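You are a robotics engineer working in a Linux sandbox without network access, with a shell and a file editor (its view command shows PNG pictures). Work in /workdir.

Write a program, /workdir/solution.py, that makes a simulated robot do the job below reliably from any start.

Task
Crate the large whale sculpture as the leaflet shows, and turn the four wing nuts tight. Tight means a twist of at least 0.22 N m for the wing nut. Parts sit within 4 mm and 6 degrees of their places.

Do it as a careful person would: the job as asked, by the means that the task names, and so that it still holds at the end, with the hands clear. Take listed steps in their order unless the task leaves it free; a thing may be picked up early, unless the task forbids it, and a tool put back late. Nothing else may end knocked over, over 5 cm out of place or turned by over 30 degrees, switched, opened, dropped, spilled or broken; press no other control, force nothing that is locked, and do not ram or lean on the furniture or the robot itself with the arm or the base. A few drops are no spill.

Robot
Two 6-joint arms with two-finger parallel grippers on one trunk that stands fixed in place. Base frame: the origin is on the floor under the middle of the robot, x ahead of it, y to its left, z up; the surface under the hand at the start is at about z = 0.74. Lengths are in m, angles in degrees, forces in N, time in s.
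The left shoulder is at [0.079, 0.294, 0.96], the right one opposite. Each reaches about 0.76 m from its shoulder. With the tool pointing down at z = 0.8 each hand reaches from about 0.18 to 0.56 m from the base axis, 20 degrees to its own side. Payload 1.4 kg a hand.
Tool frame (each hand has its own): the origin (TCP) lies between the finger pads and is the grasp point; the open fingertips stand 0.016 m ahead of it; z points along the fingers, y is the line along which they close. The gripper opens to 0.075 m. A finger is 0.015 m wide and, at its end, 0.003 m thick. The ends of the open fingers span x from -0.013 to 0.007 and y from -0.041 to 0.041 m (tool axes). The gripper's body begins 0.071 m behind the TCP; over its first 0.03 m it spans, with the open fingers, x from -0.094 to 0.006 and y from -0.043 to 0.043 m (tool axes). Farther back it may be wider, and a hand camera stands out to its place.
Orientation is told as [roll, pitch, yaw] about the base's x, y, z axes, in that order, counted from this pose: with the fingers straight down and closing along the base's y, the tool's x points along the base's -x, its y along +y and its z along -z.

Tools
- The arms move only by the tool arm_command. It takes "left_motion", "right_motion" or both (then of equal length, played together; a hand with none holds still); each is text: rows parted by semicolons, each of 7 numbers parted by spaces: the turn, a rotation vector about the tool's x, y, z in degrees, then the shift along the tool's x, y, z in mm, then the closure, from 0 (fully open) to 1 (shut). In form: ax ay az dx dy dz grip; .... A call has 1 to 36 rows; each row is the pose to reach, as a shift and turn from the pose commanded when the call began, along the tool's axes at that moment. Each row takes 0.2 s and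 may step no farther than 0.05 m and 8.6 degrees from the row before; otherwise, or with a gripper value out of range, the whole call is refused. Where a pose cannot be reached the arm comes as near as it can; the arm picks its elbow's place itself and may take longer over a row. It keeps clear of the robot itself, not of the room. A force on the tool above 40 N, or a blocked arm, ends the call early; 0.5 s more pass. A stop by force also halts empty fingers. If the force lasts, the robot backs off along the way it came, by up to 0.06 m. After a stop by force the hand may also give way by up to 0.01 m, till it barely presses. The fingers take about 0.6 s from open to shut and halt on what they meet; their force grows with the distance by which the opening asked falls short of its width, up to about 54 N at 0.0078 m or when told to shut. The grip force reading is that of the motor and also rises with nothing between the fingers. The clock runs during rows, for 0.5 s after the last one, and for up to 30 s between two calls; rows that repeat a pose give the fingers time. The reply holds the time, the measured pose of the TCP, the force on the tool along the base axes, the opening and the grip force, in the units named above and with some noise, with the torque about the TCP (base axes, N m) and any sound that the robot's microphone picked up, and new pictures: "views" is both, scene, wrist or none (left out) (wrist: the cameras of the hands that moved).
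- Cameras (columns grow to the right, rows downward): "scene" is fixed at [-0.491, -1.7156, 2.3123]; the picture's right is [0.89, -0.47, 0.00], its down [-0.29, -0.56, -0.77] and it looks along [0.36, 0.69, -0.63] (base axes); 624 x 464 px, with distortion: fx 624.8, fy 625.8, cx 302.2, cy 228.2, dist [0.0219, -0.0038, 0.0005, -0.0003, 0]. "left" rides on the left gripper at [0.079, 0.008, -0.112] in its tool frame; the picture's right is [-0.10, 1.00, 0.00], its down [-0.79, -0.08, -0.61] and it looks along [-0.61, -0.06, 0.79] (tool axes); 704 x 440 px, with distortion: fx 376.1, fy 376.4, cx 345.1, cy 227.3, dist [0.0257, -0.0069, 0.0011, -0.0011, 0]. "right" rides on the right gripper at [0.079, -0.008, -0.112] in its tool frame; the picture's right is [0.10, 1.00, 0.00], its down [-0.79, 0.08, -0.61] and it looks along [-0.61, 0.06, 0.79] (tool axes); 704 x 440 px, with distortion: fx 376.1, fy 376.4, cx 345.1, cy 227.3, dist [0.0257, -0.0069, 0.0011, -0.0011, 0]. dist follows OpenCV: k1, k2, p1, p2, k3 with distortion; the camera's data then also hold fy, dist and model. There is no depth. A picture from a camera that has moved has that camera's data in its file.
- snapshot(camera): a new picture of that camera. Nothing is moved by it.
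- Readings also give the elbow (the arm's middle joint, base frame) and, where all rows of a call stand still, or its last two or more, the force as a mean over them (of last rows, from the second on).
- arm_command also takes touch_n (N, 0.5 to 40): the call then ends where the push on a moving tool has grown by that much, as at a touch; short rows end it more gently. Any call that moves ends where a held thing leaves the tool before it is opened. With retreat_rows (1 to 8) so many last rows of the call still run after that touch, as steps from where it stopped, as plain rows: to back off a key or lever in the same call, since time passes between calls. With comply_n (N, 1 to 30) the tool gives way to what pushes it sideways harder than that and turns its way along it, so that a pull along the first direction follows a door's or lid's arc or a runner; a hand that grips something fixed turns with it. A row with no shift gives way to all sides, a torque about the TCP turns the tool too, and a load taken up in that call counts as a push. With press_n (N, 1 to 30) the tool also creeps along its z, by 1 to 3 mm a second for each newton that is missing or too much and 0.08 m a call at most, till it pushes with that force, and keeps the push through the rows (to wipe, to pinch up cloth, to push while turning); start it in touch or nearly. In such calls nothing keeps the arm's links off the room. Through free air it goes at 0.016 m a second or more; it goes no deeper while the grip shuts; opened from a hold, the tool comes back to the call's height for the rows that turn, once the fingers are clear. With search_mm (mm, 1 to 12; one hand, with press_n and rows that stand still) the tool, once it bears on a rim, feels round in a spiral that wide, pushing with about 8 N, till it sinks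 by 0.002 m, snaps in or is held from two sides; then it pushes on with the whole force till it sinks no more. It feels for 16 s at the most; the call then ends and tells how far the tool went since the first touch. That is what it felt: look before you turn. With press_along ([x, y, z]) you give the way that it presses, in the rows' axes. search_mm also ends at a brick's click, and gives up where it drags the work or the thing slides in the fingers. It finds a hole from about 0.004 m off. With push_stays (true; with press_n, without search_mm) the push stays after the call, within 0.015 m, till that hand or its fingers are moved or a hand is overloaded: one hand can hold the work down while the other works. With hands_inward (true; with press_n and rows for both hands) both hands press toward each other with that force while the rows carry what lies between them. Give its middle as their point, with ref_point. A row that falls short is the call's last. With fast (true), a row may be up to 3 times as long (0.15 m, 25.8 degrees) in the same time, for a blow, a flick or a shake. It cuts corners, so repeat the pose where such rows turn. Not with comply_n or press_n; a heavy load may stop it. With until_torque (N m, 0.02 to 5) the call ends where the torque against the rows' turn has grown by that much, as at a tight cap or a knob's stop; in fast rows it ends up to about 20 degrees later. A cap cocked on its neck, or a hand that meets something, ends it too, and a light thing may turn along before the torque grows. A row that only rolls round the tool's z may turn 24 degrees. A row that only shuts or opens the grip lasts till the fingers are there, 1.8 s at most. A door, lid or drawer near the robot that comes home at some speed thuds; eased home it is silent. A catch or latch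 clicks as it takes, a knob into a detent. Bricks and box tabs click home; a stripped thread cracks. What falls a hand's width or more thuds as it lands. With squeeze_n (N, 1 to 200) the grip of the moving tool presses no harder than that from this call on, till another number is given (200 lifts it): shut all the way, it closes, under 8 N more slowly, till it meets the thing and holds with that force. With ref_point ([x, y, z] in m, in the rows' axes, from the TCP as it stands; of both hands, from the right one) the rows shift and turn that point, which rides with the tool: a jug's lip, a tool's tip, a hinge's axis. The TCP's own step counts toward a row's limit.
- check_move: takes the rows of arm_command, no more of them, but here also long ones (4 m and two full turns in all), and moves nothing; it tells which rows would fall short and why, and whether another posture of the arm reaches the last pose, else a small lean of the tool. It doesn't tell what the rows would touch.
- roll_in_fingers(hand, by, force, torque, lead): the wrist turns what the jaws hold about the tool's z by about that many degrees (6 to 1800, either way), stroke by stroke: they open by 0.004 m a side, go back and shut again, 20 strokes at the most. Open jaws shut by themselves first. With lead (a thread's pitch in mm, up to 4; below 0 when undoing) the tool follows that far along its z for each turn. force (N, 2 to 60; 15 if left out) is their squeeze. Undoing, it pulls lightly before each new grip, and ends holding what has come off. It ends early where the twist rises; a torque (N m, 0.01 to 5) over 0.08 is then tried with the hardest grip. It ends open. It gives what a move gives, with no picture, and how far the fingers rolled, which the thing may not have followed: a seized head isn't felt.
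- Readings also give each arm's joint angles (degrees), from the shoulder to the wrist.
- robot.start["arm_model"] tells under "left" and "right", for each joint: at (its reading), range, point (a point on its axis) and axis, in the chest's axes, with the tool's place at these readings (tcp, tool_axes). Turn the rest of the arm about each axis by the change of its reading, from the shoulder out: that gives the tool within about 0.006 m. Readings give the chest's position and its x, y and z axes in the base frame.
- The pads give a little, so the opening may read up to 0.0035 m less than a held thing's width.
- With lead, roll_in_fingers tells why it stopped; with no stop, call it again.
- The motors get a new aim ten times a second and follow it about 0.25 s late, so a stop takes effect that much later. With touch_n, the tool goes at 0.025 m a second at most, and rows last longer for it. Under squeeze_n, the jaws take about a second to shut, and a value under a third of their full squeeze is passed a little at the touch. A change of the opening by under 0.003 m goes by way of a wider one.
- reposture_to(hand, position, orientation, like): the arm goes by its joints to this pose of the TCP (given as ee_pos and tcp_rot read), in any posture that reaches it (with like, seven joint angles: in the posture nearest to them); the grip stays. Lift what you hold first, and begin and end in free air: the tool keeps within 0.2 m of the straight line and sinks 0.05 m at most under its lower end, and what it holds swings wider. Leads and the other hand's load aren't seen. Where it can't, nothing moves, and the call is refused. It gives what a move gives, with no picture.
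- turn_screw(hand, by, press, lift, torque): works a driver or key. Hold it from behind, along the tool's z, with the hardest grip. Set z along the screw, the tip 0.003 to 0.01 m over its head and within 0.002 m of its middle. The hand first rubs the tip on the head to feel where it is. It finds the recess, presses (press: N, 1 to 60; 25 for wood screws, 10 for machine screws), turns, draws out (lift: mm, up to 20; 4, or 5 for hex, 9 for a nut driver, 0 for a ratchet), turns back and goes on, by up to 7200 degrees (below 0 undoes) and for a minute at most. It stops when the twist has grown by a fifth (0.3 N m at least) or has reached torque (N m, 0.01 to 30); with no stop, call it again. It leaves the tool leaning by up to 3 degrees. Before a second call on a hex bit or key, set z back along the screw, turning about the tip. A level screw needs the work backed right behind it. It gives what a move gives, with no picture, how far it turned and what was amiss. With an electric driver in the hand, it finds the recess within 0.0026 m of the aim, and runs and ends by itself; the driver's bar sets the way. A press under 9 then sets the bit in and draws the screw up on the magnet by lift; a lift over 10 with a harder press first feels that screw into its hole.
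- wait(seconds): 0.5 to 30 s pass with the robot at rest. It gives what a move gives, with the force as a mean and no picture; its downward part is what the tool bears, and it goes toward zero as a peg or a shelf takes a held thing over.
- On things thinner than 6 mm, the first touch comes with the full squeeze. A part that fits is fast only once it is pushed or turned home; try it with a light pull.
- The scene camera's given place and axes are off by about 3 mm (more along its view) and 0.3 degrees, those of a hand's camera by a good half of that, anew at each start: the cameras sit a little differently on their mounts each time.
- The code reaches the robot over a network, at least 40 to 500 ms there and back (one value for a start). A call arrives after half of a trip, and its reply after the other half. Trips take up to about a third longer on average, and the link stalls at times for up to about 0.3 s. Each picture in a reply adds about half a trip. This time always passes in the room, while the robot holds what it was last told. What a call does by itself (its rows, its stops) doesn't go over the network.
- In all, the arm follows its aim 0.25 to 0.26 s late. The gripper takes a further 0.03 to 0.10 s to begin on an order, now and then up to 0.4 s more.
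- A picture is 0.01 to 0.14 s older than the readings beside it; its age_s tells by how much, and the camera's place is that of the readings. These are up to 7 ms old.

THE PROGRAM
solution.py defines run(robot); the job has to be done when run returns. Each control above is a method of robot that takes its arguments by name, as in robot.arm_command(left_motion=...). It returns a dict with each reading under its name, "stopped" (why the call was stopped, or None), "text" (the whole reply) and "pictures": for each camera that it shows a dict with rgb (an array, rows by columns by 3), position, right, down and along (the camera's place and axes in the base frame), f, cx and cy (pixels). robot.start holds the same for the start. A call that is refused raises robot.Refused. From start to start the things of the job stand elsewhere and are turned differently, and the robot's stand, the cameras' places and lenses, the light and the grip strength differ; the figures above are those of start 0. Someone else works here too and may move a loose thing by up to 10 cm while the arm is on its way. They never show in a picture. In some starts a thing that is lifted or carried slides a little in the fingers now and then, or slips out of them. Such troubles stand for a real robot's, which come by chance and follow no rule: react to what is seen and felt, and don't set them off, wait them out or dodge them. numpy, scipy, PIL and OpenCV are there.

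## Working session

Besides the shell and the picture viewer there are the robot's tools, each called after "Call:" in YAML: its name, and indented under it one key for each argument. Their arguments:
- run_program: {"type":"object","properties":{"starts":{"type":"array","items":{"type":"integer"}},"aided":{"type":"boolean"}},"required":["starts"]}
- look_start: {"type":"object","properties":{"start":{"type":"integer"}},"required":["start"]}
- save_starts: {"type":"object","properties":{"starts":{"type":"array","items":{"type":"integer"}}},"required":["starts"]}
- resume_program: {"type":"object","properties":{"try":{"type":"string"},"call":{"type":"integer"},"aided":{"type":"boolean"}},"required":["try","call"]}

Start 0 reads:
clock: 0.0
left_ee_pos: [0.3467, 0.1902, 0.9692]
left_tcp_rot: [0.2, -0.4, -0.2]
left_wrist_force: [-0.6, -0.4, -0.2]
left_torque: [0.03, 0.02, -0.04]
left_gripper_width: 0.075
left_grip_force: 0.1
left_joint angles: [18.5, 16.4, 0.0, 88.2, 75.1, 90.3, 18.4]
left_elbow: [0.152, 0.2701, 1.2124]
right_ee_pos: [0.3211, -0.0953, 0.9688]
right_tcp_rot: [-0.1, -0.5, 0.1]
right_wrist_force: [-0.2, 0.1, 0.0]
right_torque: [0.03, -0.01, -0.01]
right_gripper_width: 0.0751
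right_grip_force: 0.1
right_joint angles: [34.0, 20.7, 0.0, 82.4, 76.5, 90.3, 33.9]
right_elbow: [0.1541, -0.2354, 1.207]
chest position: [0.0, 0.0002, 0.9601]
chest axes: [[1.0, -0.0002, 0.0], [0.0002, 1.0, 0.0], [0.0, 0.0, 1.0]]
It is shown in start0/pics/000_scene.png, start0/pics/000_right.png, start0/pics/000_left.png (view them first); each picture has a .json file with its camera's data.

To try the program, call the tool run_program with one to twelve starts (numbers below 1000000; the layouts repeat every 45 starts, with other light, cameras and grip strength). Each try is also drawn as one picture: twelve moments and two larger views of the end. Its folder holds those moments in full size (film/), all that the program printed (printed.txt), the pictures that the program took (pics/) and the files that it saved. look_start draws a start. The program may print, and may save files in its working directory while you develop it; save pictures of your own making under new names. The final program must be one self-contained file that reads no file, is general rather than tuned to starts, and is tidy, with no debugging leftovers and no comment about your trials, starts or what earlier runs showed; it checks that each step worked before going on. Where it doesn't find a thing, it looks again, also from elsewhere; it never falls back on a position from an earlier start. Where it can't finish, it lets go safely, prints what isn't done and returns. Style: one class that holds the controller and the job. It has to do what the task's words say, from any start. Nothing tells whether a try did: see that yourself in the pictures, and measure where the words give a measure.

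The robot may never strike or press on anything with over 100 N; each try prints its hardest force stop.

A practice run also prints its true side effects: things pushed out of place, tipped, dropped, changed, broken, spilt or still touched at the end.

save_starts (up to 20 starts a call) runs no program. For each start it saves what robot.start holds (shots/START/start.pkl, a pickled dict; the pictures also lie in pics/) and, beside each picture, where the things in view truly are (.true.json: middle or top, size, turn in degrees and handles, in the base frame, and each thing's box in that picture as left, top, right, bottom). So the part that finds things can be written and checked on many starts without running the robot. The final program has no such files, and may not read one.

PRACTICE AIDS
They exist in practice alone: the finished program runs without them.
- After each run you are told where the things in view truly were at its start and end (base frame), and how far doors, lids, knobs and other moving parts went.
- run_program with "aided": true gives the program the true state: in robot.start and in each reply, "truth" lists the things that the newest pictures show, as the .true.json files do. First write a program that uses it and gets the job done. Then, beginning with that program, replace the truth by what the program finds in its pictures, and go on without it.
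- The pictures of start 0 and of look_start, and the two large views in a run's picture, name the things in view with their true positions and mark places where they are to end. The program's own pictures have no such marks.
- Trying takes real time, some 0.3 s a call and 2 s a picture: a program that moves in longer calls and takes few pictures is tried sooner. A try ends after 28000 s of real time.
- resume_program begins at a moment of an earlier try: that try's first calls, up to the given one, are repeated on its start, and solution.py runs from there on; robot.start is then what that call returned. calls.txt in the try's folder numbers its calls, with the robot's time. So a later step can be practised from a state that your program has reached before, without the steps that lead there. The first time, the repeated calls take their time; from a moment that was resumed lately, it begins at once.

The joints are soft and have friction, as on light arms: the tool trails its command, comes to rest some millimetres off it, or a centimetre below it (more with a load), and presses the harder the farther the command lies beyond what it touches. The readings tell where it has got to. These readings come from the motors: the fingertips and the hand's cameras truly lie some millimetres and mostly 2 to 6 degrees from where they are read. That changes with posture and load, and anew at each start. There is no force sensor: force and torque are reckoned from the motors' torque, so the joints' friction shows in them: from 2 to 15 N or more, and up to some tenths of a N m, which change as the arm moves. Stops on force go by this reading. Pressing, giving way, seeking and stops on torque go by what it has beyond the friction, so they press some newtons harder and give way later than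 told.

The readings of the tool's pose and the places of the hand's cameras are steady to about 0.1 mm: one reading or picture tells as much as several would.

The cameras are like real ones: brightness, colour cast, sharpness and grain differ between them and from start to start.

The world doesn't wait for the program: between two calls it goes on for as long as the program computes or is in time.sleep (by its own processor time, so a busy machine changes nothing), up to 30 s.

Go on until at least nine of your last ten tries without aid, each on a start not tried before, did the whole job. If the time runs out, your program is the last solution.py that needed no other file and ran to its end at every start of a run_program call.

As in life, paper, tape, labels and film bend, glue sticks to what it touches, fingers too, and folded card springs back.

```bash
cd /workdir; ls -laR . | head -50; cat start0/pics/*.json; nproc; free -g; python3 -V
```

```text
.:
total 16
drwxr-xr-x  4 agent agent 4096 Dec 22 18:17 .
drwxr-xr-x 22 root  root  4096 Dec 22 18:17 ..
drwxr-xr-x  2 agent agent 4096 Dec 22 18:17 pics
drwxr-xr-x  3 agent agent 4096 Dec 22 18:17 start0

./pics:
total 8
drwxr-xr-x 2 agent agent 4096 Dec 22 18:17 .
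drwxr-xr-x 4 agent agent 4096 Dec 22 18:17 ..

./start0:
total 12
drwxr-xr-x 3 agent agent 4096 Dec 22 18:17 .
drwxr-xr-x 4 agent agent 4096 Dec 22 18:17 ..
drwxr-xr-x 2 agent agent 4096 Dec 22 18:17 pics

./start0/pics:
total 1124
drwxr-xr-x 2 agent agent   4096 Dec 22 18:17 .
drwxr-xr-x 3 agent agent   4096 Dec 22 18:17 ..
-rw-r--r-- 1 agent agent    277 Jan  1  1970 000_left.json
-rw-r--r-- 1 agent agent 375528 Jan  1  1970 000_left.png
-rw-r--r-- 1 agent agent    278 Jan  1  1970 000_right.json
-rw-r--r-- 1 agent agent 371972 Jan  1  1970 000_right.png
-rw-r--r-- 1 agent agent    277 Jan  1  1970 000_scene.json
-rw-r--r-- 1 agent agent 379632 Jan  1  1970 000_scene.png
{"position": [0.2668, 0.1966, 1.082], "right": [0.1009, 0.9948, 0.0031], "down": [0.7827, -0.0813, 0.6172], "along": [0.6143, -0.0599, -0.7869], "f": 376.1, "cx": 345.1, "cy": 227.3, "fy": 376.4, "dist": [0.0257, -0.0069, 0.0011, -0.0011, 0], "model": "radial", "age_s": 0.054}{"position": [0.2418, -0.1035, 1.0804], "right": [-0.0979, 0.9952, -0.0026], "down": [0.7824, 0.0786, 0.6178], "along": [0.615, 0.0585, -0.7863], "f": 376.1, "cx": 345.1, "cy": 227.3, "fy": 376.4, "dist": [0.0257, -0.0069, 0.0011, -0.0011, 0], "model": "radial", "age_s": 0.039}{"position": [-0.491, -1.7156, 2.3123], "right": [0.8853, -0.465, 0.0], "down": [-0.2941, -0.5599, -0.7746], "along": [0.3602, 0.6858, -0.6325], "f": 624.8, "cx": 302.2, "cy": 228.2, "fy": 625.8, "dist": [0.0219, -0.0038, 0.0005, -0.0003, 0], "model": "radial", "age_s": 0.071}2
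               total        used        free      shared  buff/cache   available
Mem:               3           0           3           0           0           3
Swap:              0           0           0
Python 3.13.15
```

View /workdir/start0/pics/000_scene.png

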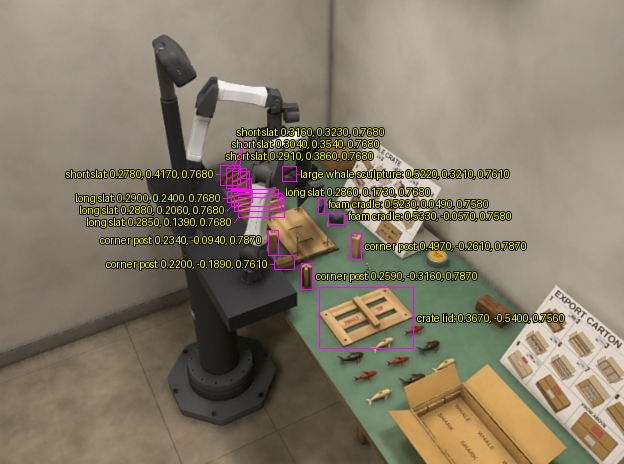

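View /workdir/start0/pics/000_right.png

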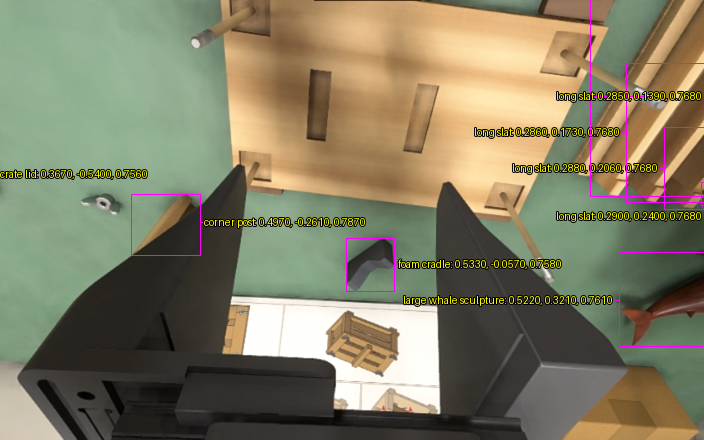

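View /workdir/start0/pics/000_left.png

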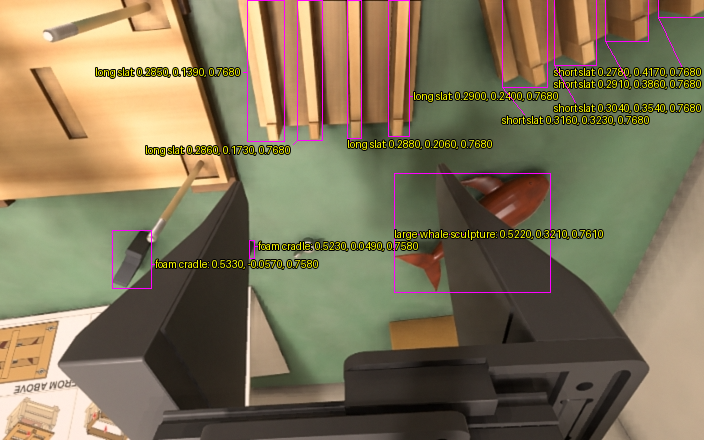

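Call:
save_starts:
  starts: [0,1,2,3,4,5,6,7,8,9,10,11,12,13,14,15,16,17,18,19]

```text
shots/0: start.pkl, pics/000_scene.true.json, pics/000_right.true.json, pics/000_left.true.json
shots/1: start.pkl, pics/000_scene.true.json, pics/000_right.true.json, pics/000_left.true.json
shots/2: start.pkl, pics/000_scene.true.json, pics/000_right.true.json, pics/000_left.true.json
shots/3: start.pkl, pics/000_scene.true.json, pics/000_right.true.json, pics/000_left.true.json
shots/4: start.pkl, pics/000_scene.true.json, pics/000_right.true.json, pics/000_left.true.json
shots/5: start.pkl, pics/000_scene.true.json, pics/000_right.true.json, pics/000_left.true.json
shots/6: start.pkl, pics/000_scene.true.json, pics/000_right.true.json, pics/000_left.true.json
shots/7: start.pkl, pics/000_scene.true.json, pics/000_right.true.json, pics/000_left.true.json
shots/8: start.pkl, pics/000_scene.true.json, pics/000_right.true.json, pics/000_left.true.json
shots/9: start.pkl, pics/000_scene.true.json, pics/000_right.true.json, pics/000_left.true.json
shots/10: start.pkl, pics/000_scene.true.json, pics/000_right.true.json, pics/000_left.true.json
shots/11: start.pkl, pics/000_scene.true.json, pics/000_right.true.json, pics/000_left.true.json
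shots/12: start.pkl, pics/000_scene.true.json, pics/000_right.true.json, pics/000_left.true.json
shots/13: start.pkl, pics/000_scene.true.json, pics/000_right.true.json, pics/000_left.true.json
shots/14: start.pkl, pics/000_scene.true.json, pics/000_right.true.json, pics/000_left.true.json
shots/15: start.pkl, pics/000_scene.true.json, pics/000_right.true.json, pics/000_left.true.json
shots/16: start.pkl, pics/000_scene.true.json, pics/000_right.true.json, pics/000_left.true.json
shots/17: start.pkl, pics/000_scene.true.json, pics/000_right.true.json, pics/000_left.true.json
shots/18: start.pkl, pics/000_scene.true.json, pics/000_right.true.json, pics/000_left.true.json
shots/19: start.pkl, pics/000_scene.true.json, pics/000_right.true.json, pics/000_left.true.json
```

Call:
look_start:
  start: 1

```text
clock: 0.0
left_ee_pos: [0.2707, 0.042, 0.9692]
left_tcp_rot: [0.1, -0.5, -0.2]
left_wrist_force: [0.1, 0.5, -0.2]
left_torque: [-0.02, 0.01, 0.02]
left_gripper_width: 0.0752
left_grip_force: 0.0
left_joint angles: [45.6, 19.7, 0.0, 83.8, 76.2, 90.4, 45.4]
left_elbow: [0.1345, 0.2205, 1.2109]
right_ee_pos: [0.3126, -0.24, 0.9682]
right_tcp_rot: [0.4, 0.0, 0.0]
right_wrist_force: [0.0, 0.6, 0.4]
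right_torque: [-0.02, 0.06, 0.0]
right_gripper_width: 0.0749
right_grip_force: 0.1
right_joint angles: [11.2, 6.6, 0.0, 100.2, 73.1, 89.6, 11.2]
right_elbow: [0.1083, -0.289, 1.224]
chest position: [0.0, 0.0, 0.96]
chest axes: [[1.0, -0.0002, 0.0], [0.0002, 1.0, 0.0], [0.0, 0.0, 1.0]]
pictures: runs/002_start1/pics/000_scene.png, runs/002_start1/pics/000_right.png, runs/002_start1/pics/000_left.png
```

```bash
cd /workdir; ls shots/0 shots/0/pics; cat shots/0/pics/000_scene.true.json; echo; python3 -c "
import pickle
s=pickle.load(open('shots/0/start.pkl','rb'))
for k,v in s.items():
    if k=='pictures':
        for c,p in v.items(): print(c,{a:(b if a!='rgb' else b.shape) for a,b in p.items()})
    else: print(k,repr(v))
"; pip list 2>/dev/null; which gcc g++ cc clang
```

```text
shots/0:
pics
start.pkl

shots/0/pics:
000_left.json
000_left.png
000_left.true.json
000_right.json
000_right.png
000_right.true.json
000_scene.json
000_scene.png
000_scene.true.json
{"time_s": 0.0, "things": [{"name": "foam cradle", "centre": [0.523, 0.049, 0.758], "size": [0.058, 0.016, 0.036], "yaw": -131.0, "tilt": 0, "foot_top_z": [0.74, 0.776], "box": [318, 198, 324, 213]}, {"name": "foam cradle", "centre": [0.533, -0.057, 0.758], "size": [0.058, 0.016, 0.036], "yaw": 141.0, "tilt": 0, "foot_top_z": [0.74, 0.776], "box": [328, 213, 344, 224]}, {"name": "large whale sculpture", "centre": [0.522, 0.321, 0.761], "size": [0.166, 0.1, 0.041], "yaw": 130.0, "tilt": 0, "foot_top_z": [0.74, 0.781], "box": [282, 166, 296, 181]}, {"name": "corner post", "centre": [0.22, -0.189, 0.761], "size": [0.028, 0.028, 0.095], "yaw": 0.0, "tilt": 82, "foot_top_z": [0.74, 0.781], "box": [274, 255, 294, 269]}, {"name": "corner post", "centre": [0.259, -0.316, 0.787], "size": [0.028, 0.028, 0.095], "yaw": -165.0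, "tilt": 0, "foot_top_z": [0.74, 0.835], "box": [301, 263, 312, 289]}, {"name": "corner post", "centre": [0.234, -0.094, 0.787], "size": [0.028, 0.028, 0.095], "yaw": -15.0, "tilt": 0, "foot_top_z": [0.74, 0.835], "box": [268, 230, 278, 255]}, {"name": "corner post", "centre": [0.497, -0.261, 0.787], "size": [0.028, 0.028, 0.095], "yaw": 44.0, "tilt": 0, "foot_top_z": [0.74, 0.835], "box": [351, 233, 361, 259]}, {"name": "long slat", "centre": [0.29, 0.24, 0.768], "size": [0.22, 0.008, 0.044], "yaw": -3.0, "tilt": 0, "foot_top_z": [0.746, 0.79], "box": [227, 191, 252, 202]}, {"name": "long slat", "centre": [0.288, 0.206, 0.768], "size": [0.22, 0.008, 0.044], "yaw": -3.0, "tilt": 0, "foot_top_z": [0.746, 0.79], "box": [231, 189, 278, 206]}, {"name": "long slat", "centre": [0.286, 0.173, 0.768], "size": [0.22, 0.008, 0.044], "yaw": -3.0, "tilt": 0, "foot_top_z": [0.746, 0.79], "box": [234, 193, 281, 211]}, {"name": "long slat", "centre": [0.285, 0.139, 0.768], "size": [0.22, 0.008, 0.044], "yaw": -3.0, "tilt": 0, "foot_top_z": [0.746, 0.79], "box": [238, 197, 284, 217]}, {"name": "short slat", "centre": [0.278, 0.417, 0.768], "size": [0.11, 0.008, 0.044], "yaw": 22.0, "tilt": 0, "foot_top_z": [0.746, 0.79], "box": [220, 165, 240, 185]}, {"name": "short slat", "centre": [0.291, 0.386, 0.768], "size": [0.11, 0.008, 0.044], "yaw": 22.0, "tilt": 0, "foot_top_z": [0.746, 0.79], "box": [226, 168, 246, 188]}, {"name": "short slat", "centre": [0.304, 0.354, 0.768], "size": [0.11, 0.008, 0.044], "yaw": 22.0, "tilt": 0, "foot_top_z": [0.746, 0.79], "box": [232, 171, 249, 190]}, {"name": "short slat", "centre": [0.316, 0.323, 0.768], "size": [0.11, 0.008, 0.044], "yaw": 22.0, "tilt": 0, "foot_top_z": [0.746, 0.79], "box": [237, 178, 251, 194]}, {"name": "crate lid", "centre": [0.367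, -0.54, 0.756], "size": [0.272, 0.162, 0.032], "yaw": 0.0, "tilt": 0, "foot_top_z": [0.74, 0.772], "box": [319, 287, 413, 348]}]}
stopped None
text 'clock: 0.0\nleft_ee_pos: [0.3467, 0.1902, 0.9692]\nleft_tcp_rot: [0.2, -0.4, -0.2]\nleft_wrist_force: [-0.6, -0.4, -0.2]\nleft_torque: [0.03, 0.02, -0.04]\nleft_gripper_width: 0.075\nleft_grip_force: 0.1\nleft_joint angles: [18.5, 16.4, 0.0, 88.2, 75.1, 90.3, 18.4]\nleft_elbow: [0.152, 0.2701, 1.2124]\nright_ee_pos: [0.3211, -0.0953, 0.9688]\nright_tcp_rot: [-0.1, -0.5, 0.1]\nright_wrist_force: [-0.2, 0.1, 0.0]\nright_torque: [0.03, -0.01, -0.01]\nright_gripper_width: 0.0751\nright_grip_force: 0.1\nright_joint angles: [34.0, 20.7, 0.0, 82.4, 76.5, 90.3, 33.9]\nright_elbow: [0.1541, -0.2354, 1.207]\nchest position: [0.0, 0.0002, 0.9601]\nchest axes: [[1.0, -0.0002, 0.0], [0.0002, 1.0, 0.0], [0.0, 0.0, 1.0]]'
clock 0.0
left_ee_pos [0.3467, 0.1902, 0.9692]
left_tcp_rot [0.2, -0.4, -0.2]
left_wrist_force [-0.6, -0.4, -0.2]
left_torque [0.03, 0.02, -0.04]
left_gripper_width 0.075
left_grip_force 0.1
left_joint angles [18.5, 16.4, 0.0, 88.2, 75.1, 90.3, 18.4]
left_elbow [0.152, 0.2701, 1.2124]
right_ee_pos [0.3211, -0.0953, 0.9688]
right_tcp_rot [-0.1, -0.5, 0.1]
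right_wrist_force [-0.2, 0.1, 0.0]
right_torque [0.03, -0.01, -0.01]
right_gripper_width 0.0751
right_grip_force 0.1
right_joint angles [34.0, 20.7, 0.0, 82.4, 76.5, 90.3, 33.9]
right_elbow [0.1541, -0.2354, 1.207]
chest position [0.0, 0.0002, 0.9601]
chest axes [[1.0, -0.0002, 0.0], [0.0002, 1.0, 0.0], [0.0, 0.0, 1.0]]
scene {'position': array([-0.491 , -1.7156,  2.3123]), 'right': array([ 0.8853, -0.465 ,  0.    ]), 'down': array([-0.2941, -0.5599, -0.7746]), 'along': array([ 0.3602,  0.6858, -0.6325]), 'f': 624.8, 'cx': 302.2, 'cy': 228.2, 'fy': 625.8, 'dist': array([ 0.0219, -0.0038,  0.0005, -0.0003,  0.    ]), 'model': 'radial', 'age_s': 0.071, 'rgb': (464, 624, 3)}
right {'position': array([ 0.2418, -0.1035,  1.0804]), 'right': array([-0.0979,  0.9952, -0.0026]), 'down': array([0.7824, 0.0786, 0.6178]), 'along': array([ 0.615 ,  0.0585, -0.7863]), 'f': 376.1, 'cx': 345.1, 'cy': 227.3, 'fy': 376.4, 'dist': array([ 0.0257, -0.0069,  0.0011, -0.0011,  0.    ]), 'model': 'radial', 'age_s': 0.039, 'rgb': (440, 704, 3)}
left {'position': array([0.2668, 0.1966, 1.082 ]), 'right': array([0.1009, 0.9948, 0.0031]), 'down': array([ 0.7827, -0.0813,  0.6172]), 'along': array([ 0.6143, -0.0599, -0.7869]), 'f': 376.1, 'cx': 345.1, 'cy': 227.3, 'fy': 376.4, 'dist': array([ 0.0257, -0.0069,  0.0011, -0.0011,  0.    ]), 'model': 'radial', 'age_s': 0.054, 'rgb': (440, 704, 3)}
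arm_model {'left': {'at': [18.54, 16.39, 0.0, 88.15, 75.1, 90.31, 18.38], 'range': [[-148.0, 173.0], [-88.0, 118.0], [0.0, 0.0], [2.0, 175.0], [-88.0, 88.0], [2.0, 178.0], [-118.0, 118.0]], 'point': [[0.06, 0.3, -0.0409], [0.079, 0.2936, 0.0], [0.079, 0.2936, 0.0], [0.1496, 0.2699, 0.2533], [0.3887, 0.1897, 0.2498], [0.4266, 0.1771, 0.1761], [0.3894, 0.1897, 0.1406]], 'axis': [[0.0, 0.0, -1.0], [0.318, 0.9481, 0.0], [0.0, 0.0, 0.0], [0.318, 0.9481, 0.0], [0.318, 0.9481, 0.0], [0.9481, -0.318, 0.0063], [-0.0077, -0.0031, 1.0]], 'slides': [False, False, False, False, False, False, False], 'tcp': [0.3464, 0.1903, 0.0092], 'tool_axes': [[-1.0, 0.0027, -0.0077], [0.0027, 1.0, 0.0032], [0.0077, 0.0031, -1.0]]}, 'right': {'at': [34.03, 20.74, 0.0, 82.44, 76.46, 90.31, 33.95], 'range': [[-148.0, 173.0], [-88.0, 118.0], [0.0, 0.0], [2.0, 175.0], [-88.0, 88.0], [2.0, 178.0], [-118.0, 118.0]], 'point': [[0.06, -0.3, -0.0409], [0.0766, -0.2888, 0.0], [0.0766, -0.2888, 0.0], [0.154, -0.2365, 0.2469], [0.3631, -0.0953, 0.2495], [0.3962, -0.073, 0.1757], [0.3638, -0.0951, 0.1402]], 'axis': [[0.0, 0.0, 1.0], [-0.5596, 0.8288, 0.0], [0.0, 0.0, 0.0], [-0.5596, 0.8288, 0.0], [-0.5596, 0.8288, 0.0], [-0.8287, -0.5596, -0.0064], [0.0084, -0.0009, -1.0]], 'slides': [False, False, False, False, False, False, False], 'tcp': [0.3209, -0.0953, 0.0088], 'tool_axes': [[-1.0, -0.0014, -0.0084], [-0.0014, 1.0, -0.0009], [0.0084, -0.0009, -1.0]]}}which: no gcc in (/usr/local/sbin:/usr/local/bin:/usr/sbin:/usr/bin:/sbin:/bin)
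which: no g++ in (/usr/local/sbin:/usr/local/bin:/usr/sbin:/usr/bin:/sbin:/bin)
which: no cc in (/usr/local/sbin:/usr/local/bin:/usr/sbin:/usr/bin:/sbin:/bin)
which: no clang in (/usr/local/sbin:/usr/local/bin:/usr/sbin:/usr/bin:/sbin:/bin)
```

View /workdir/runs/002_start1/pics/000_scene.png

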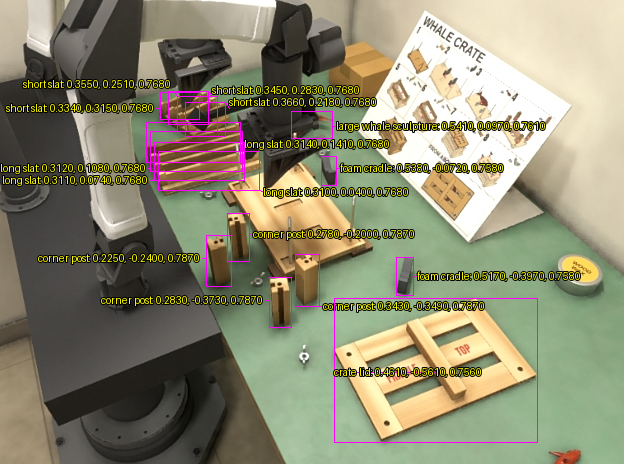

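Call:
save_starts:
  starts: [20,21,22,23,24,25,26,27,28,29,30,31,32,33,34,35,36,37,38,39]

```text
shots/20: start.pkl, pics/000_scene.true.json, pics/000_right.true.json, pics/000_left.true.json
shots/21: start.pkl, pics/000_scene.true.json, pics/000_right.true.json, pics/000_left.true.json
shots/22: start.pkl, pics/000_scene.true.json, pics/000_right.true.json, pics/000_left.true.json
shots/23: start.pkl, pics/000_scene.true.json, pics/000_right.true.json, pics/000_left.true.json
shots/24: start.pkl, pics/000_scene.true.json, pics/000_right.true.json, pics/000_left.true.json
shots/25: start.pkl, pics/000_scene.true.json, pics/000_right.true.json, pics/000_left.true.json
shots/26: start.pkl, pics/000_scene.true.json, pics/000_right.true.json, pics/000_left.true.json
shots/27: start.pkl, pics/000_scene.true.json, pics/000_right.true.json, pics/000_left.true.json
shots/28: start.pkl, pics/000_scene.true.json, pics/000_right.true.json, pics/000_left.true.json
shots/29: start.pkl, pics/000_scene.true.json, pics/000_right.true.json, pics/000_left.true.json
shots/30: start.pkl, pics/000_scene.true.json, pics/000_right.true.json, pics/000_left.true.json
shots/31: start.pkl, pics/000_scene.true.json, pics/000_right.true.json, pics/000_left.true.json
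shots/32: start.pkl, pics/000_scene.true.json, pics/000_right.true.json, pics/000_left.true.json
shots/33: start.pkl, pics/000_scene.true.json, pics/000_right.true.json, pics/000_left.true.json
shots/34: start.pkl, pics/000_scene.true.json, pics/000_right.true.json, pics/000_left.true.json
shots/35: start.pkl, pics/000_scene.true.json, pics/000_right.true.json, pics/000_left.true.json
shots/36: start.pkl, pics/000_scene.true.json, pics/000_right.true.json, pics/000_left.true.json
shots/37: start.pkl, pics/000_scene.true.json, pics/000_right.true.json, pics/000_left.true.json
shots/38: start.pkl, pics/000_scene.true.json, pics/000_right.true.json, pics/000_left.true.json
shots/39: start.pkl, pics/000_scene.true.json, pics/000_right.true.json, pics/000_left.true.json
```

Call:
save_starts:
  starts: [40,41,42,43,44,45,46,90]

```text
shots/40: start.pkl, pics/000_scene.true.json, pics/000_right.true.json, pics/000_left.true.json
shots/41: start.pkl, pics/000_scene.true.json, pics/000_right.true.json, pics/000_left.true.json
shots/42: start.pkl, pics/000_scene.true.json, pics/000_right.true.json, pics/000_left.true.json
shots/43: start.pkl, pics/000_scene.true.json, pics/000_right.true.json, pics/000_left.true.json
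shots/44: start.pkl, pics/000_scene.true.json, pics/000_right.true.json, pics/000_left.true.json
shots/45: start.pkl, pics/000_scene.true.json, pics/000_right.true.json, pics/000_left.true.json
shots/46: start.pkl, pics/000_scene.true.json, pics/000_right.true.json, pics/000_left.true.json
shots/90: start.pkl, pics/000_scene.true.json, pics/000_right.true.json, pics/000_left.true.json
```

```bash
cd /workdir; mkdir -p tmp; cat > tools_sheet.py <<'E'
import sys,cv2,numpy as np
def sheet(paths,out,cols=3,scale=1.0,labels=None):
    ims=[cv2.imread(p) if isinstance(p,str) else p for p in paths]
    h=max(i.shape[0] for i in ims);w=max(i.shape[1] for i in ims)
    rows=(len(ims)+cols-1)//cols
    S=np.zeros((rows*h,cols*w,3),np.uint8)
    for k,i in enumerate(ims):
        i=i.copy()
        if labels: cv2.putText(i,str(labels[k]),(5,20),0,0.7,(255,255,0),2)
        S[k//cols*h:k//cols*h+i.shape[0],k%cols*w:k%cols*w+i.shape[1]]=i
    if scale!=1: S=cv2.resize(S,None,fx=scale,fy=scale,interpolation=cv2.INTER_AREA if scale<1 else cv2.INTER_CUBIC)
    cv2.imwrite(out,S)
E
python3 -c "
from tools_sheet import *
sheet([f'shots/{i}/pics/000_scene.png' for i in range(0,9)],'tmp/a.png',3,1,list(range(0,9)))
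"; python3 -c "
import numpy,scipy,cv2,PIL;print(numpy.__version__,scipy.__version__,cv2.__version__,PIL.__version__)
import pkgutil;print(sorted(m.name for m in pkgutil.iter_modules() if 'site-packages' in str(m.module_finder)))"
```

```text
2.3.5 1.16.1 4.12.0 12.3.0
['OpenGL', 'PIL', 'absl', 'etils', 'fsspec', 'glfw', 'importlib_resources', 'mujoco', 'numpy', 'scipy', 'typing_extensions', 'zipp']
```

View /workdir/tmp/a.png

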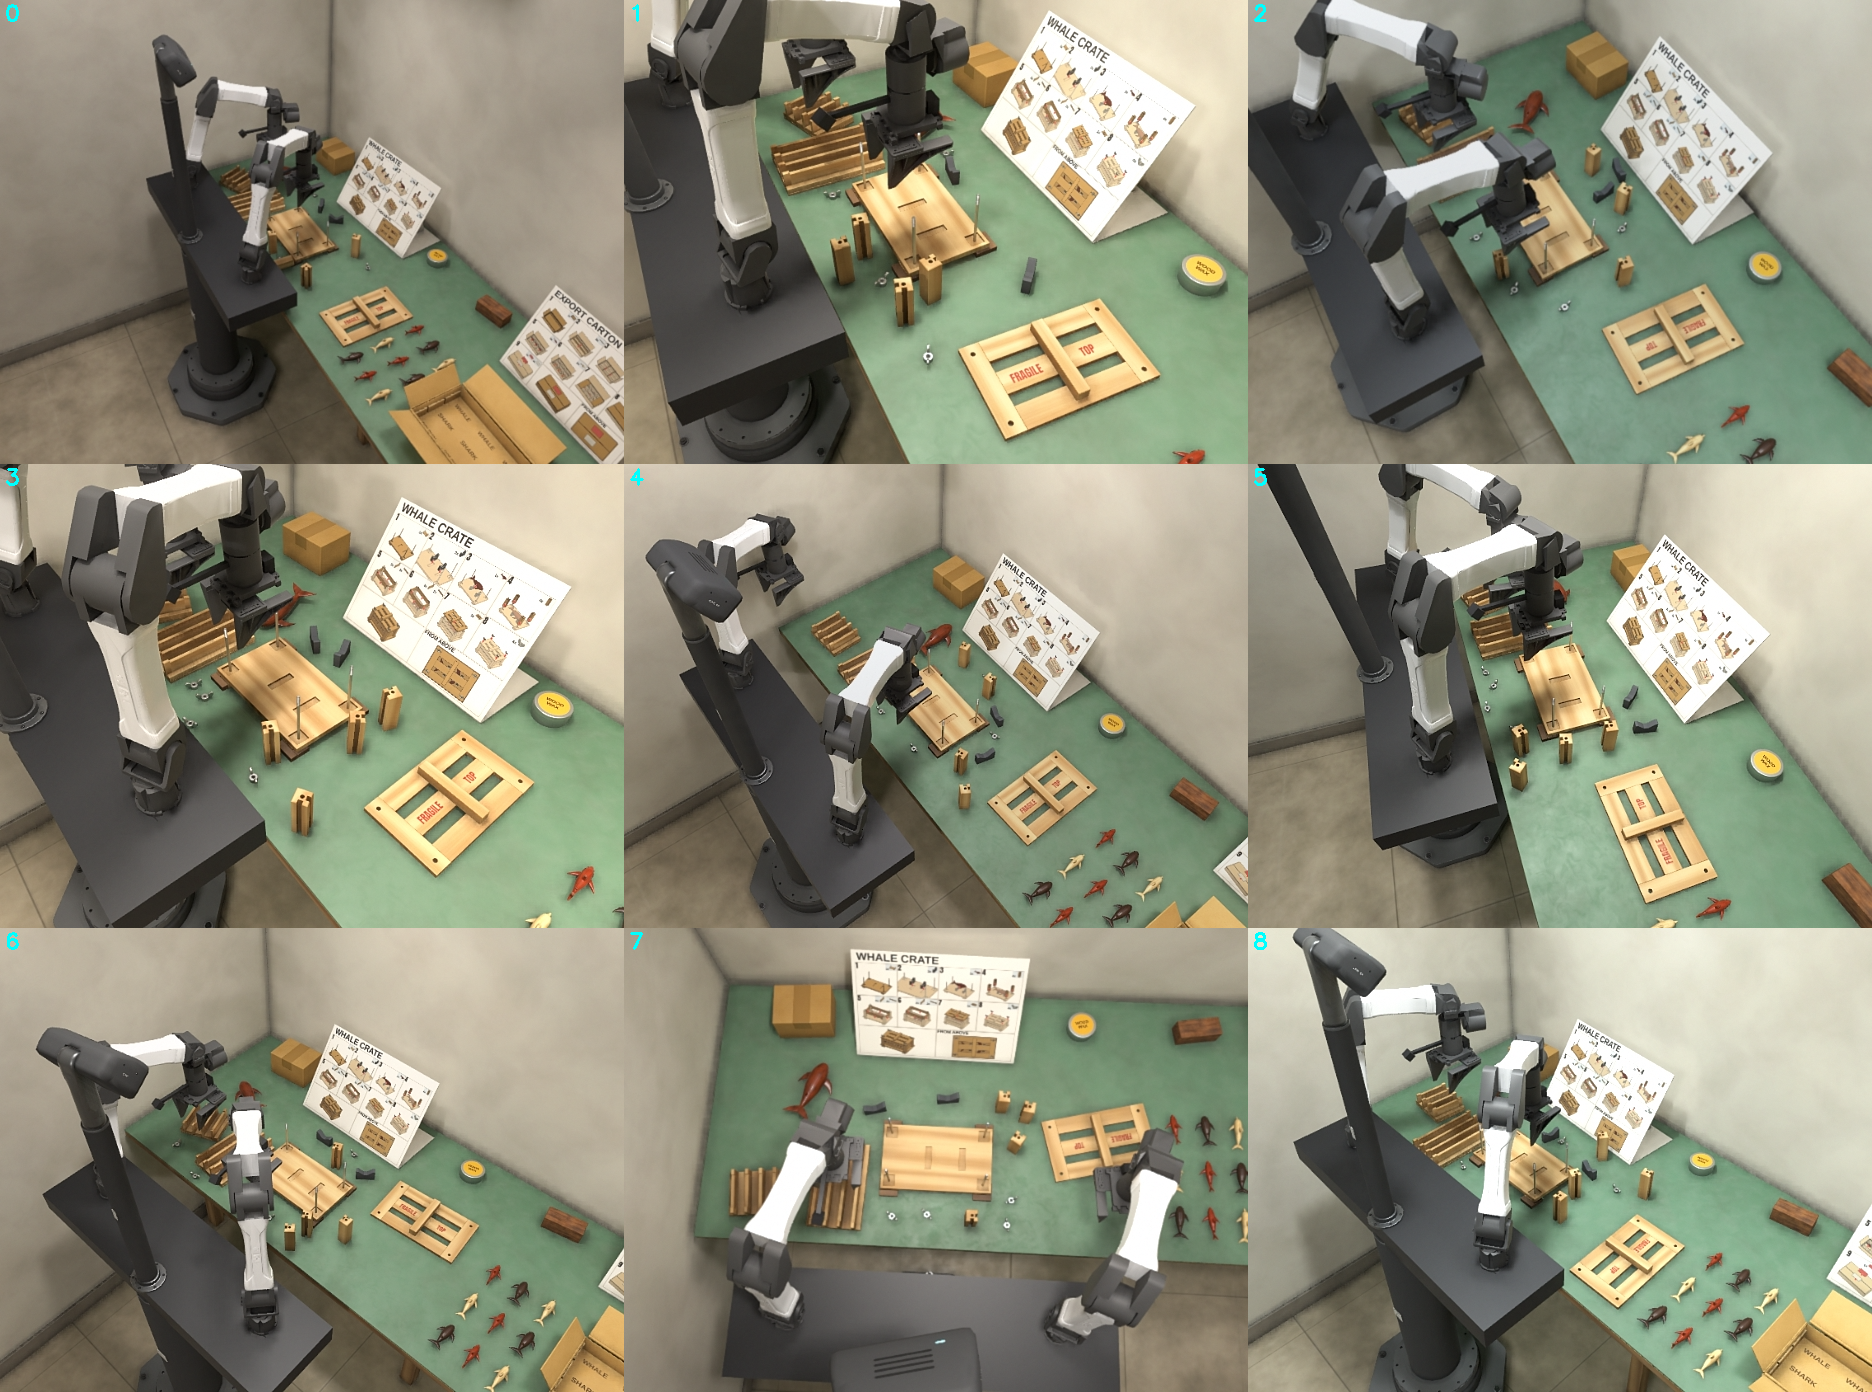

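```bash
cd /workdir; cat > tools_lay.py <<'E'
import json,glob,pickle,numpy as np
def things(i):
    out=[]
    for c in ['scene','left','right']:
        for t in json.load(open(f'shots/{i}/pics/000_{c}.true.json'))['things']:
            if not any(o['name']==t['name'] and o['centre']==t['centre'] for o in out): out.append(t)
    return out
if __name__=='__main__':
    names=set()
    for i in list(range(45)):
        T=things(i)
        for t in T: names.add((t['name'],tuple(t['size']),tuple(k for k in t)))
        s=pickle.load(open(f'shots/{i}/start.pkl','rb'))
        f=lambda n:' '.join(f"({t['centre'][0]:.2f},{t['centre'][1]:.2f},{t['yaw']:.0f}{'' if not t['tilt'] else ' TILT%d'%t['tilt']})" for t in T if t['name']==n)
        print(i,'cam',s['pictures']['scene']['position'].round(2),s['pictures']['scene']['rgb'].shape[:2],round(s['pictures']['scene']['f']),'chest',s['chest position'],s['pictures']['left']['rgb'].shape[:2],round(s['pictures']['left']['f']))
        print('   P',f('corner post'),'| C',f('foam cradle'),'| W',f('large whale sculpture'),'| L',f('crate lid'))
    for n in names: print(n)
E
python3 tools_lay.py
```

```text
0 cam [-0.49 -1.72  2.31] (464, 624) 625 chest [0.0, 0.0002, 0.9601] (440, 704) 376
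   P (0.22,-0.19,0 TILT82) (0.26,-0.32,-165) (0.23,-0.09,-15) (0.50,-0.26,44) | C (0.52,0.05,-131) (0.53,-0.06,141) | W (0.52,0.32,130) | L (0.37,-0.54,0)
1 cam [ 0.05 -0.91  1.53] (464, 624) 571 chest [0.0, 0.0, 0.96] (440, 704) 376
   P (0.28,-0.20,169) (0.34,-0.35,6) (0.23,-0.24,-3) (0.28,-0.37,163) | C (0.52,-0.40,-135) (0.54,-0.07,78) | W (0.54,0.10,-169) | L (0.46,-0.56,-4)
2 cam [ 0.06 -0.89  2.07] (464, 624) 625 chest [-0.0, -0.0, 0.9601] (440, 704) 376
   P (0.65,-0.22,-64) (0.54,-0.39,78) (0.30,-0.23,170) (0.65,-0.08,16) | C (0.63,-0.16,-172) (0.70,-0.12,-102) | W (0.60,0.17,44) | L (0.56,-0.56,175)
3 cam [-0.06 -0.79  1.57] (464, 624) 547 chest [0.0001, -0.0001, 0.96] (440, 704) 376
   P (0.29,-0.28,153) (0.42,-0.35,-130) (0.52,-0.35,71) (0.24,-0.42,-150) | C (0.57,-0.15,25) (0.56,-0.07,59) | W (0.57,0.06,-169) | L (0.48,-0.54,2)
4 cam [-0.18 -0.94  2.33] (464, 624) 625 chest [0.0003, 0.0001, 0.96] (440, 704) 376
   P (0.38,-0.37,-31) (0.44,-0.27,110) (0.68,-0.12,-80) (0.69,0.03,25) | C (0.64,-0.20,-104) (0.52,-0.29,167) | W (0.68,0.16,12) | L (0.57,-0.48,2)
5 cam [ 0.15 -0.82  1.7 ] (464, 624) 443 chest [-0.0001, 0.0001, 0.9599] (440, 704) 376
   P (0.23,-0.35,44) (0.46,-0.31,81) (0.35,-0.32,167) (0.25,-0.26,-73) | C (0.57,-0.20,-139) (0.57,-0.30,-11) | W (0.52,0.30,-85) | L (0.48,-0.54,91)
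6 cam [-0.4  -0.85  2.24] (464, 624) 625 chest [0.0, -0.0, 0.9599] (440, 704) 376
   P (0.32,-0.15,39) (0.64,-0.05,114) (0.38,-0.15,119) (0.44,-0.24,2) | C (0.69,0.05,-91) (0.66,-0.14,129) | W (0.67,0.38,64) | L (0.65,-0.38,-86)
7 cam [ 0.07 -0.01  2.3 ] (464, 624) 625 chest [0.0, 0.0, 0.9601] (440, 704) 376
   P (0.50,-0.21,-33) (0.31,-0.10,-180) (0.61,-0.17,-91) (0.58,-0.24,-9) | C (0.59,0.15,105) (0.62,-0.03,-82) | W (0.63,0.33,-22) | L (0.53,-0.43,104)
8 cam [-0.49 -1.07  2.02] (464, 624) 625 chest [0.0, 0.0002, 0.96] (440, 704) 376
   P (0.43,-0.20,-114) (0.34,-0.24,93) (0.58,-0.34,-77) (0.61,-0.14,56) | C (0.56,0.03,168) (0.53,-0.17,77) | W (0.60,0.34,-160) | L (0.37,-0.46,-179)
9 cam [-0.57 -1.24  1.82] (464, 624) 625 chest [0.0002, -0.0, 0.96] (440, 704) 376
   P (0.26,-0.18,165) (0.53,-0.16,78) (0.41,-0.26,-178) (0.65,-0.27,35) | C (0.53,0.19,92) (0.58,-0.00,114) | W (0.57,0.34,-106) | L (0.38,-0.47,171)
10 cam [-0.04 -0.77  1.66] (464, 624) 542 chest [-0.0001, -0.0, 0.9599] (440, 704) 376
   P (0.37,-0.36,-38) (0.29,-0.21,-60) (0.32,-0.11,146) (0.51,-0.40,173) | C (0.63,-0.17,57) (0.61,-0.26,-101) | W (0.68,0.20,-90) | L (0.41,-0.59,-160)
11 cam [-0.04 -0.94  1.44] (464, 624) 554 chest [-0.0, -0.0, 0.9599] (440, 704) 376
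   P (0.28,-0.30,123) (0.27,-0.18,106) (0.60,-0.18,114) (0.63,-0.30,153) | C (0.66,0.03,-93) (0.62,-0.09,-55) | W (0.63,0.22,-169) | L (0.42,-0.54,-151)
12 cam [ 0.06 -0.88  1.46] (464, 624) 561 chest [-0.0001, -0.0001, 0.9599] (440, 704) 376
   P (0.58,-0.38,-54) (0.64,-0.41,-2) (0.51,-0.34,73) (0.41,-0.36,165) | C (0.67,-0.25,-174) (0.69,-0.35,-165) | W (0.66,0.09,104) | L (0.47,-0.57,11)
13 cam [0.07 0.12 2.21] (464, 624) 625 chest [-0.0001, 0.0, 0.9598] (440, 704) 376
   P (0.27,-0.43,-53) (0.38,-0.36,97) (0.58,-0.36,129) (0.63,-0.42,-47) | C (0.61,0.03,107) (0.57,-0.21,-93) | W (0.66,0.19,-110) | L (0.49,-0.57,5)
14 cam [ 0.03 -0.83  1.43] (464, 624) 557 chest [-0.0, -0.0, 0.9601] (440, 704) 376
   P (0.28,-0.07,48) (0.56,-0.23,172) (0.56,-0.05,76) (0.62,-0.29,-118) | C (0.56,-0.12,-86) (0.49,-0.30,13) | W (0.62,0.29,-110) | L (0.49,-0.42,-178)
15 cam [ 0.13 -0.81  1.66] (464, 624) 493 chest [-0.0001, -0.0002, 0.9599] (440, 704) 376
   P (0.25,-0.18,13) (0.36,-0.37,69) (0.23,-0.49,46) (0.64,-0.26,9) | C (0.49,0.07,-180) (0.48,-0.36,-119) | W (0.62,0.20,136) | L (0.47,-0.53,-169)
16 cam [ 0.34 -0.4   1.91] (464, 624) 449 chest [-0.0001, -0.0, 0.9599] (440, 704) 376
   P (0.43,-0.18,46) (0.40,-0.28,-128) (0.43,0.03,86) (0.76,-0.15,-3) | C (0.67,0.14,-15) (0.72,-0.21,59) | W (0.76,0.30,77) | L (0.53,-0.48,-27)
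17 cam [ 0.03 -0.83  1.56] (464, 624) 557 chest [0.0, 0.0001, 0.9601] (440, 704) 376
   P (0.39,-0.28,-147) (0.28,-0.44,103) (0.58,-0.13,88) (0.29,-0.20,-150) | C (0.67,0.08,-56) (0.53,-0.28,-14) | W (0.62,0.23,7) | L (0.59,-0.44,-2)
18 cam [ 0.26 -0.85  1.48] (464, 624) 490 chest [-0.0, -0.0002, 0.96] (440, 704) 376
   P (0.53,-0.25,62) (0.38,-0.17,-78) (0.71,-0.30,169) (0.41,-0.26,126) | C (0.72,-0.04,138) (0.69,0.11,85) | W (0.69,0.26,-81) | L (0.51,-0.41,-166)
19 cam [-0.67 -1.69  2.25] (464, 624) 625 chest [-0.0, -0.0001, 0.9601] (440, 704) 376
   P (0.26,-0.30,117) (0.58,-0.40,-111) (0.55,-0.26,28) (0.36,-0.42,143) | C (0.56,-0.15,67) (0.57,-0.05,88) | W (0.56,0.12,-80) | L (0.41,-0.58,9)
20 cam [ 0.17 -0.98  1.61] (464, 624) 550 chest [0.0, 0.0001, 0.9599] (440, 704) 376
   P (0.54,-0.23,28) (0.23,-0.49,-68) (0.64,-0.18,-12) (0.58,-0.28,139) | C (0.51,0.05,-48) (0.58,-0.04,-40) | W (0.61,0.21,113) | L (0.54,-0.55,165)
21 cam [ 0.12 -0.79  1.55] (464, 624) 434 chest [-0.0001, -0.0, 0.9599] (440, 704) 376
   P (0.58,0.02,-145) (0.53,-0.43,20) (0.47,-0.25,-148) (0.31,-0.19,39) | C (0.58,0.15,59) (0.55,-0.10,-112) | W (0.66,0.37,-94) | L (0.34,-0.46,167)
22 cam [0.26 0.12 1.94] (464, 624) 473 chest [-0.0, -0.0, 0.96] (440, 704) 376
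   P (0.32,-0.36,110) (0.41,-0.30,131) (0.68,-0.21,-11) (0.67,-0.16,81) | C (0.68,-0.00,168) (0.68,-0.29,116) | W (0.66,0.20,-80) | L (0.58,-0.53,-155)
23 cam [-0.19 -1.55  1.86] (464, 624) 625 chest [-0.0002, 0.0001, 0.96] (440, 704) 376
   P (0.67,-0.28,153) (0.39,-0.24,35) (0.32,-0.24,167) (0.59,-0.29,116) | C (0.63,0.10,120) (0.67,-0.10,-12) | W (0.66,0.25,-91) | L (0.56,-0.53,28)
24 cam [ 0.1  -1.19  1.74] (464, 624) 625 chest [-0.0001, -0.0001, 0.9601] (440, 704) 376
   P (0.67,-0.51,-70) (0.38,-0.36,-4) (0.57,-0.35,-68) (0.66,-0.16,-9) | C (0.62,-0.24,95) (0.31,-0.29,-158) | W (0.66,0.13,176) | L (0.44,-0.58,-4)
25 cam [-0.64 -1.28  1.85] (464, 624) 625 chest [-0.0002, 0.0001, 0.9597] (440, 704) 376
   P (0.34,-0.46,42) (0.44,-0.34,-122) (0.64,-0.06,84) (0.71,-0.28,-82) | C (0.71,-0.35,-158) (0.70,-0.10,108) | W (0.68,0.23,-142) | L (0.61,-0.55,42)
26 cam [-0.07 -0.98  1.45] (464, 624) 550 chest [-0.0001, -0.0001, 0.9601] (440, 704) 376
   P (0.27,-0.21,-81) (0.26,-0.26,99) (0.45,-0.33,-58) (0.58,-0.07,160) | C (0.63,0.00,10) (0.67,-0.18,40) | W (0.61,0.24,-81) | L (0.51,-0.53,137)
27 cam [ 0.13 -1.16  1.78] (464, 624) 625 chest [0.0, 0.0, 0.9598] (440, 704) 376
   P (0.55,-0.36,61) (0.43,-0.29,-30) (0.38,-0.23,-106) (0.65,-0.17,-171) | C (0.68,0.04,39) (0.75,-0.41,-112) | W (0.64,0.28,173) | L (0.49,-0.54,-89)
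28 cam [-0.52 -1.37  1.8 ] (464, 624) 625 chest [-0.0, -0.0, 0.9599] (440, 704) 376
   P (0.49,-0.29,-165) (0.43,-0.34,-168) (0.29,-0.34,50) (0.65,-0.36,-77) | C (0.59,0.03,49) (0.59,-0.21,-72) | W (0.61,0.24,-72) | L (0.48,-0.54,-16)
29 cam [-0.1  -0.88  1.51] (464, 624) 473 chest [0.0, 0.0, 0.96] (440, 704) 376
   P (0.56,-0.38,-159) (0.63,-0.31,37) (0.61,-0.38,-92) (0.32,-0.30,7) | C (0.57,0.05,-12) (0.39,-0.35,25) | W (0.67,0.18,-118) | L (0.55,-0.60,162)
30 cam [-0.01 -1.15  1.78] (464, 624) 625 chest [0.0, 0.0001, 0.9601] (440, 704) 376
   P (0.64,-0.11,108) (0.58,-0.28,102) (0.44,-0.27,121) (0.68,-0.24,21) | C (0.69,0.12,140) (0.68,0.03,-75) | W (0.69,0.27,-9) | L (0.65,-0.48,-140)
31 cam [-0.07 -0.94  1.49] (464, 624) 514 chest [0.0, -0.0, 0.96] (440, 704) 376
   P (0.50,-0.39,-24) (0.33,-0.39,-132) (0.66,-0.30,-101) (0.37,-0.33,138) | C (0.68,0.00,57) (0.67,-0.44,48) | W (0.66,0.17,-111) | L (0.56,-0.60,165)
32 cam [-0.32 -0.94  2.32] (464, 624) 625 chest [-0.0001, -0.0, 0.96] (440, 704) 376
   P (0.32,-0.27,153) (0.65,-0.28,-107) (0.63,-0.22,-136) | C (0.59,-0.08,104) (0.66,-0.09,-131) | W (0.66,0.22,-145) | L (0.49,-0.55,-21)
33 cam [-0.38 -1.42  1.98] (464, 624) 625 chest [-0.0002, -0.0002, 0.9598] (440, 704) 376
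   P (0.54,-0.33,150) (0.37,-0.44,-86) (0.21,-0.26,178) (0.51,-0.08,-86) | C (0.56,0.00,25) (0.51,-0.19,-89) | W (0.55,0.17,-68) | L (0.45,-0.58,5)
34 cam [ 0.27 -0.64  1.73] (464, 624) 421 chest [-0.0002, 0.0001, 0.9601] (440, 704) 376
   P (0.41,-0.18,-136) (0.63,-0.25,95) (0.72,0.06,162) (0.76,-0.12,-151) | C (0.72,-0.20,149) (0.70,-0.09,24) | W (0.69,0.32,163) | L (0.50,-0.44,-147)
35 cam [ 0.05 -0.22  2.27] (464, 624) 625 chest [-0.0002, -0.0002, 0.9601] (440, 704) 376
   P (0.65,-0.31,-80) (0.34,-0.44,128) (0.68,-0.38,31) (0.51,-0.37,-52) | C (0.64,-0.12,119) (0.69,-0.22,172) | W (0.65,0.17,136) | L (0.54,-0.62,1)
36 cam [-0.64 -1.17  1.9 ] (464, 624) 625 chest [0.0001, 0.0001, 0.96] (440, 704) 376
   P (0.59,-0.34,107) (0.30,-0.40,0) (0.66,-0.35,-41) (0.58,-0.07,146) | C (0.65,0.02,28) (0.66,-0.13,-17) | W (0.65,0.19,127) | L (0.49,-0.50,-167)
37 cam [ 0.08 -0.92  1.46] (464, 624) 534 chest [-0.0002, 0.0001, 0.9599] (440, 704) 376
   P (0.53,-0.20,-43) (0.29,-0.19,107) (0.35,-0.29,-164) (0.64,-0.34,-137) | C (0.60,-0.25,149) (0.51,0.06,178) | W (0.58,0.25,21) | L (0.41,-0.48,84)
38 cam [ 0.09 -0.91  1.99] (464, 624) 625 chest [-0.0, 0.0, 0.9602] (440, 704) 376
   P (0.35,-0.39,94) (0.66,-0.24,-133) (0.62,-0.35,-92) (0.62,-0.13,62) | C (0.58,-0.11,88) (0.46,-0.37,37) | W (0.65,0.05,90) | L (0.47,-0.54,-174)
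39 cam [-0.08 -0.94  1.5 ] (464, 624) 532 chest [0.0001, 0.0002, 0.96] (440, 704) 376
   P (0.26,-0.26,-175) (0.28,-0.04,40) (0.28,-0.41,-75) (0.62,-0.22,-42) | C (0.58,-0.09,170) (0.55,0.07,-154) | W (0.60,0.20,-99) | L (0.47,-0.53,-44)
40 cam [ 0.03 -1.19  1.81] (464, 624) 625 chest [0.0001, -0.0001, 0.9599] (440, 704) 376
   P (0.34,-0.30,-84) (0.30,-0.24,-40) (0.67,-0.31,-152) (0.46,-0.35,141) | C (0.63,-0.06,98) (0.60,-0.31,58) | W (0.66,0.17,166) | L (0.47,-0.56,-146)
41 cam [ 0.08 -0.88  1.56] (464, 624) 625 chest [-0.0001, -0.0001, 0.9599] (440, 704) 376
   P (0.22,0.01,-19) (0.30,-0.37,-160) (0.58,-0.11,69) (0.48,-0.21,36) | C (0.55,-0.04,160) (0.55,-0.21,62) | W (0.56,0.28,-99) | L (0.51,-0.47,166)
42 cam [-0.2  -0.97  2.32] (464, 624) 625 chest [-0.0002, 0.0001, 0.96] (440, 704) 376
   P (0.61,-0.30,179) (0.31,-0.25,150) (0.49,-0.23,92) (0.48,-0.34,-175) | C (0.53,0.14,-106) (0.59,0.09,37) | W (0.59,0.32,20) | L (0.39,-0.48,-7)
43 cam [ 0.18 -1.13  1.82] (464, 624) 625 chest [-0.0, -0.0001, 0.9602] (440, 704) 376
   P (0.62,-0.30,-146) (0.44,-0.24,-28) (0.37,-0.16,101) (0.66,-0.22,105) | C (0.67,0.12,-145) (0.69,-0.02,-37) | W (0.66,0.38,-146) | L (0.57,-0.53,178)
44 cam [ 0.25 -0.92  1.52] (464, 624) 544 chest [0.0001, -0.0002, 0.9599] (440, 704) 376
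   P (0.66,-0.10,131) (0.31,-0.19,-126) (0.57,-0.26,-80) (0.73,-0.12,-6) | C (0.70,0.01,-142) (0.71,0.10,-91) | W (0.64,0.34,123) | L (0.52,-0.49,11)
('foam cradle', (0.058, 0.016, 0.036), ('name', 'centre', 'size', 'yaw', 'tilt', 'foot_top_z', 'box'))
('corner post', (0.028, 0.028, 0.095), ('name', 'centre', 'size', 'yaw', 'tilt', 'foot_top_z', 'box'))
('short slat', (0.11, 0.008, 0.044), ('name', 'centre', 'size', 'yaw', 'tilt', 'foot_top_z', 'box'))
('crate lid', (0.272, 0.162, 0.032), ('name', 'centre', 'size', 'yaw', 'tilt', 'foot_top_z', 'box'))
('long slat', (0.22, 0.008, 0.044), ('name', 'centre', 'size', 'yaw', 'tilt', 'foot_top_z', 'box'))
('foam cradle', (0.058, 0.016, 0.036), ('name', 'centre', 'size', 'yaw', 'tilt', 'foot_top_z'))
('large whale sculpture', (0.166, 0.1, 0.041), ('name', 'centre', 'size', 'yaw', 'tilt', 'foot_top_z', 'box'))
('wing nut', (0.036, 0.016, 0.019), ('name', 'centre', 'size', 'yaw', 'tilt', 'foot_top_z', 'box'))
('corner post', (0.028, 0.028, 0.095), ('name', 'centre', 'size', 'yaw', 'tilt', 'foot_top_z'))
('short slat', (0.11, 0.008, 0.044), ('name', 'centre', 'size', 'yaw', 'tilt', 'foot_top_z'))
('large whale sculpture', (0.166, 0.1, 0.041), ('name', 'centre', 'size', 'yaw', 'tilt', 'foot_top_z'))
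('long slat', (0.22, 0.008, 0.044), ('name', 'centre', 'size', 'yaw', 'tilt', 'foot_top_z'))
```

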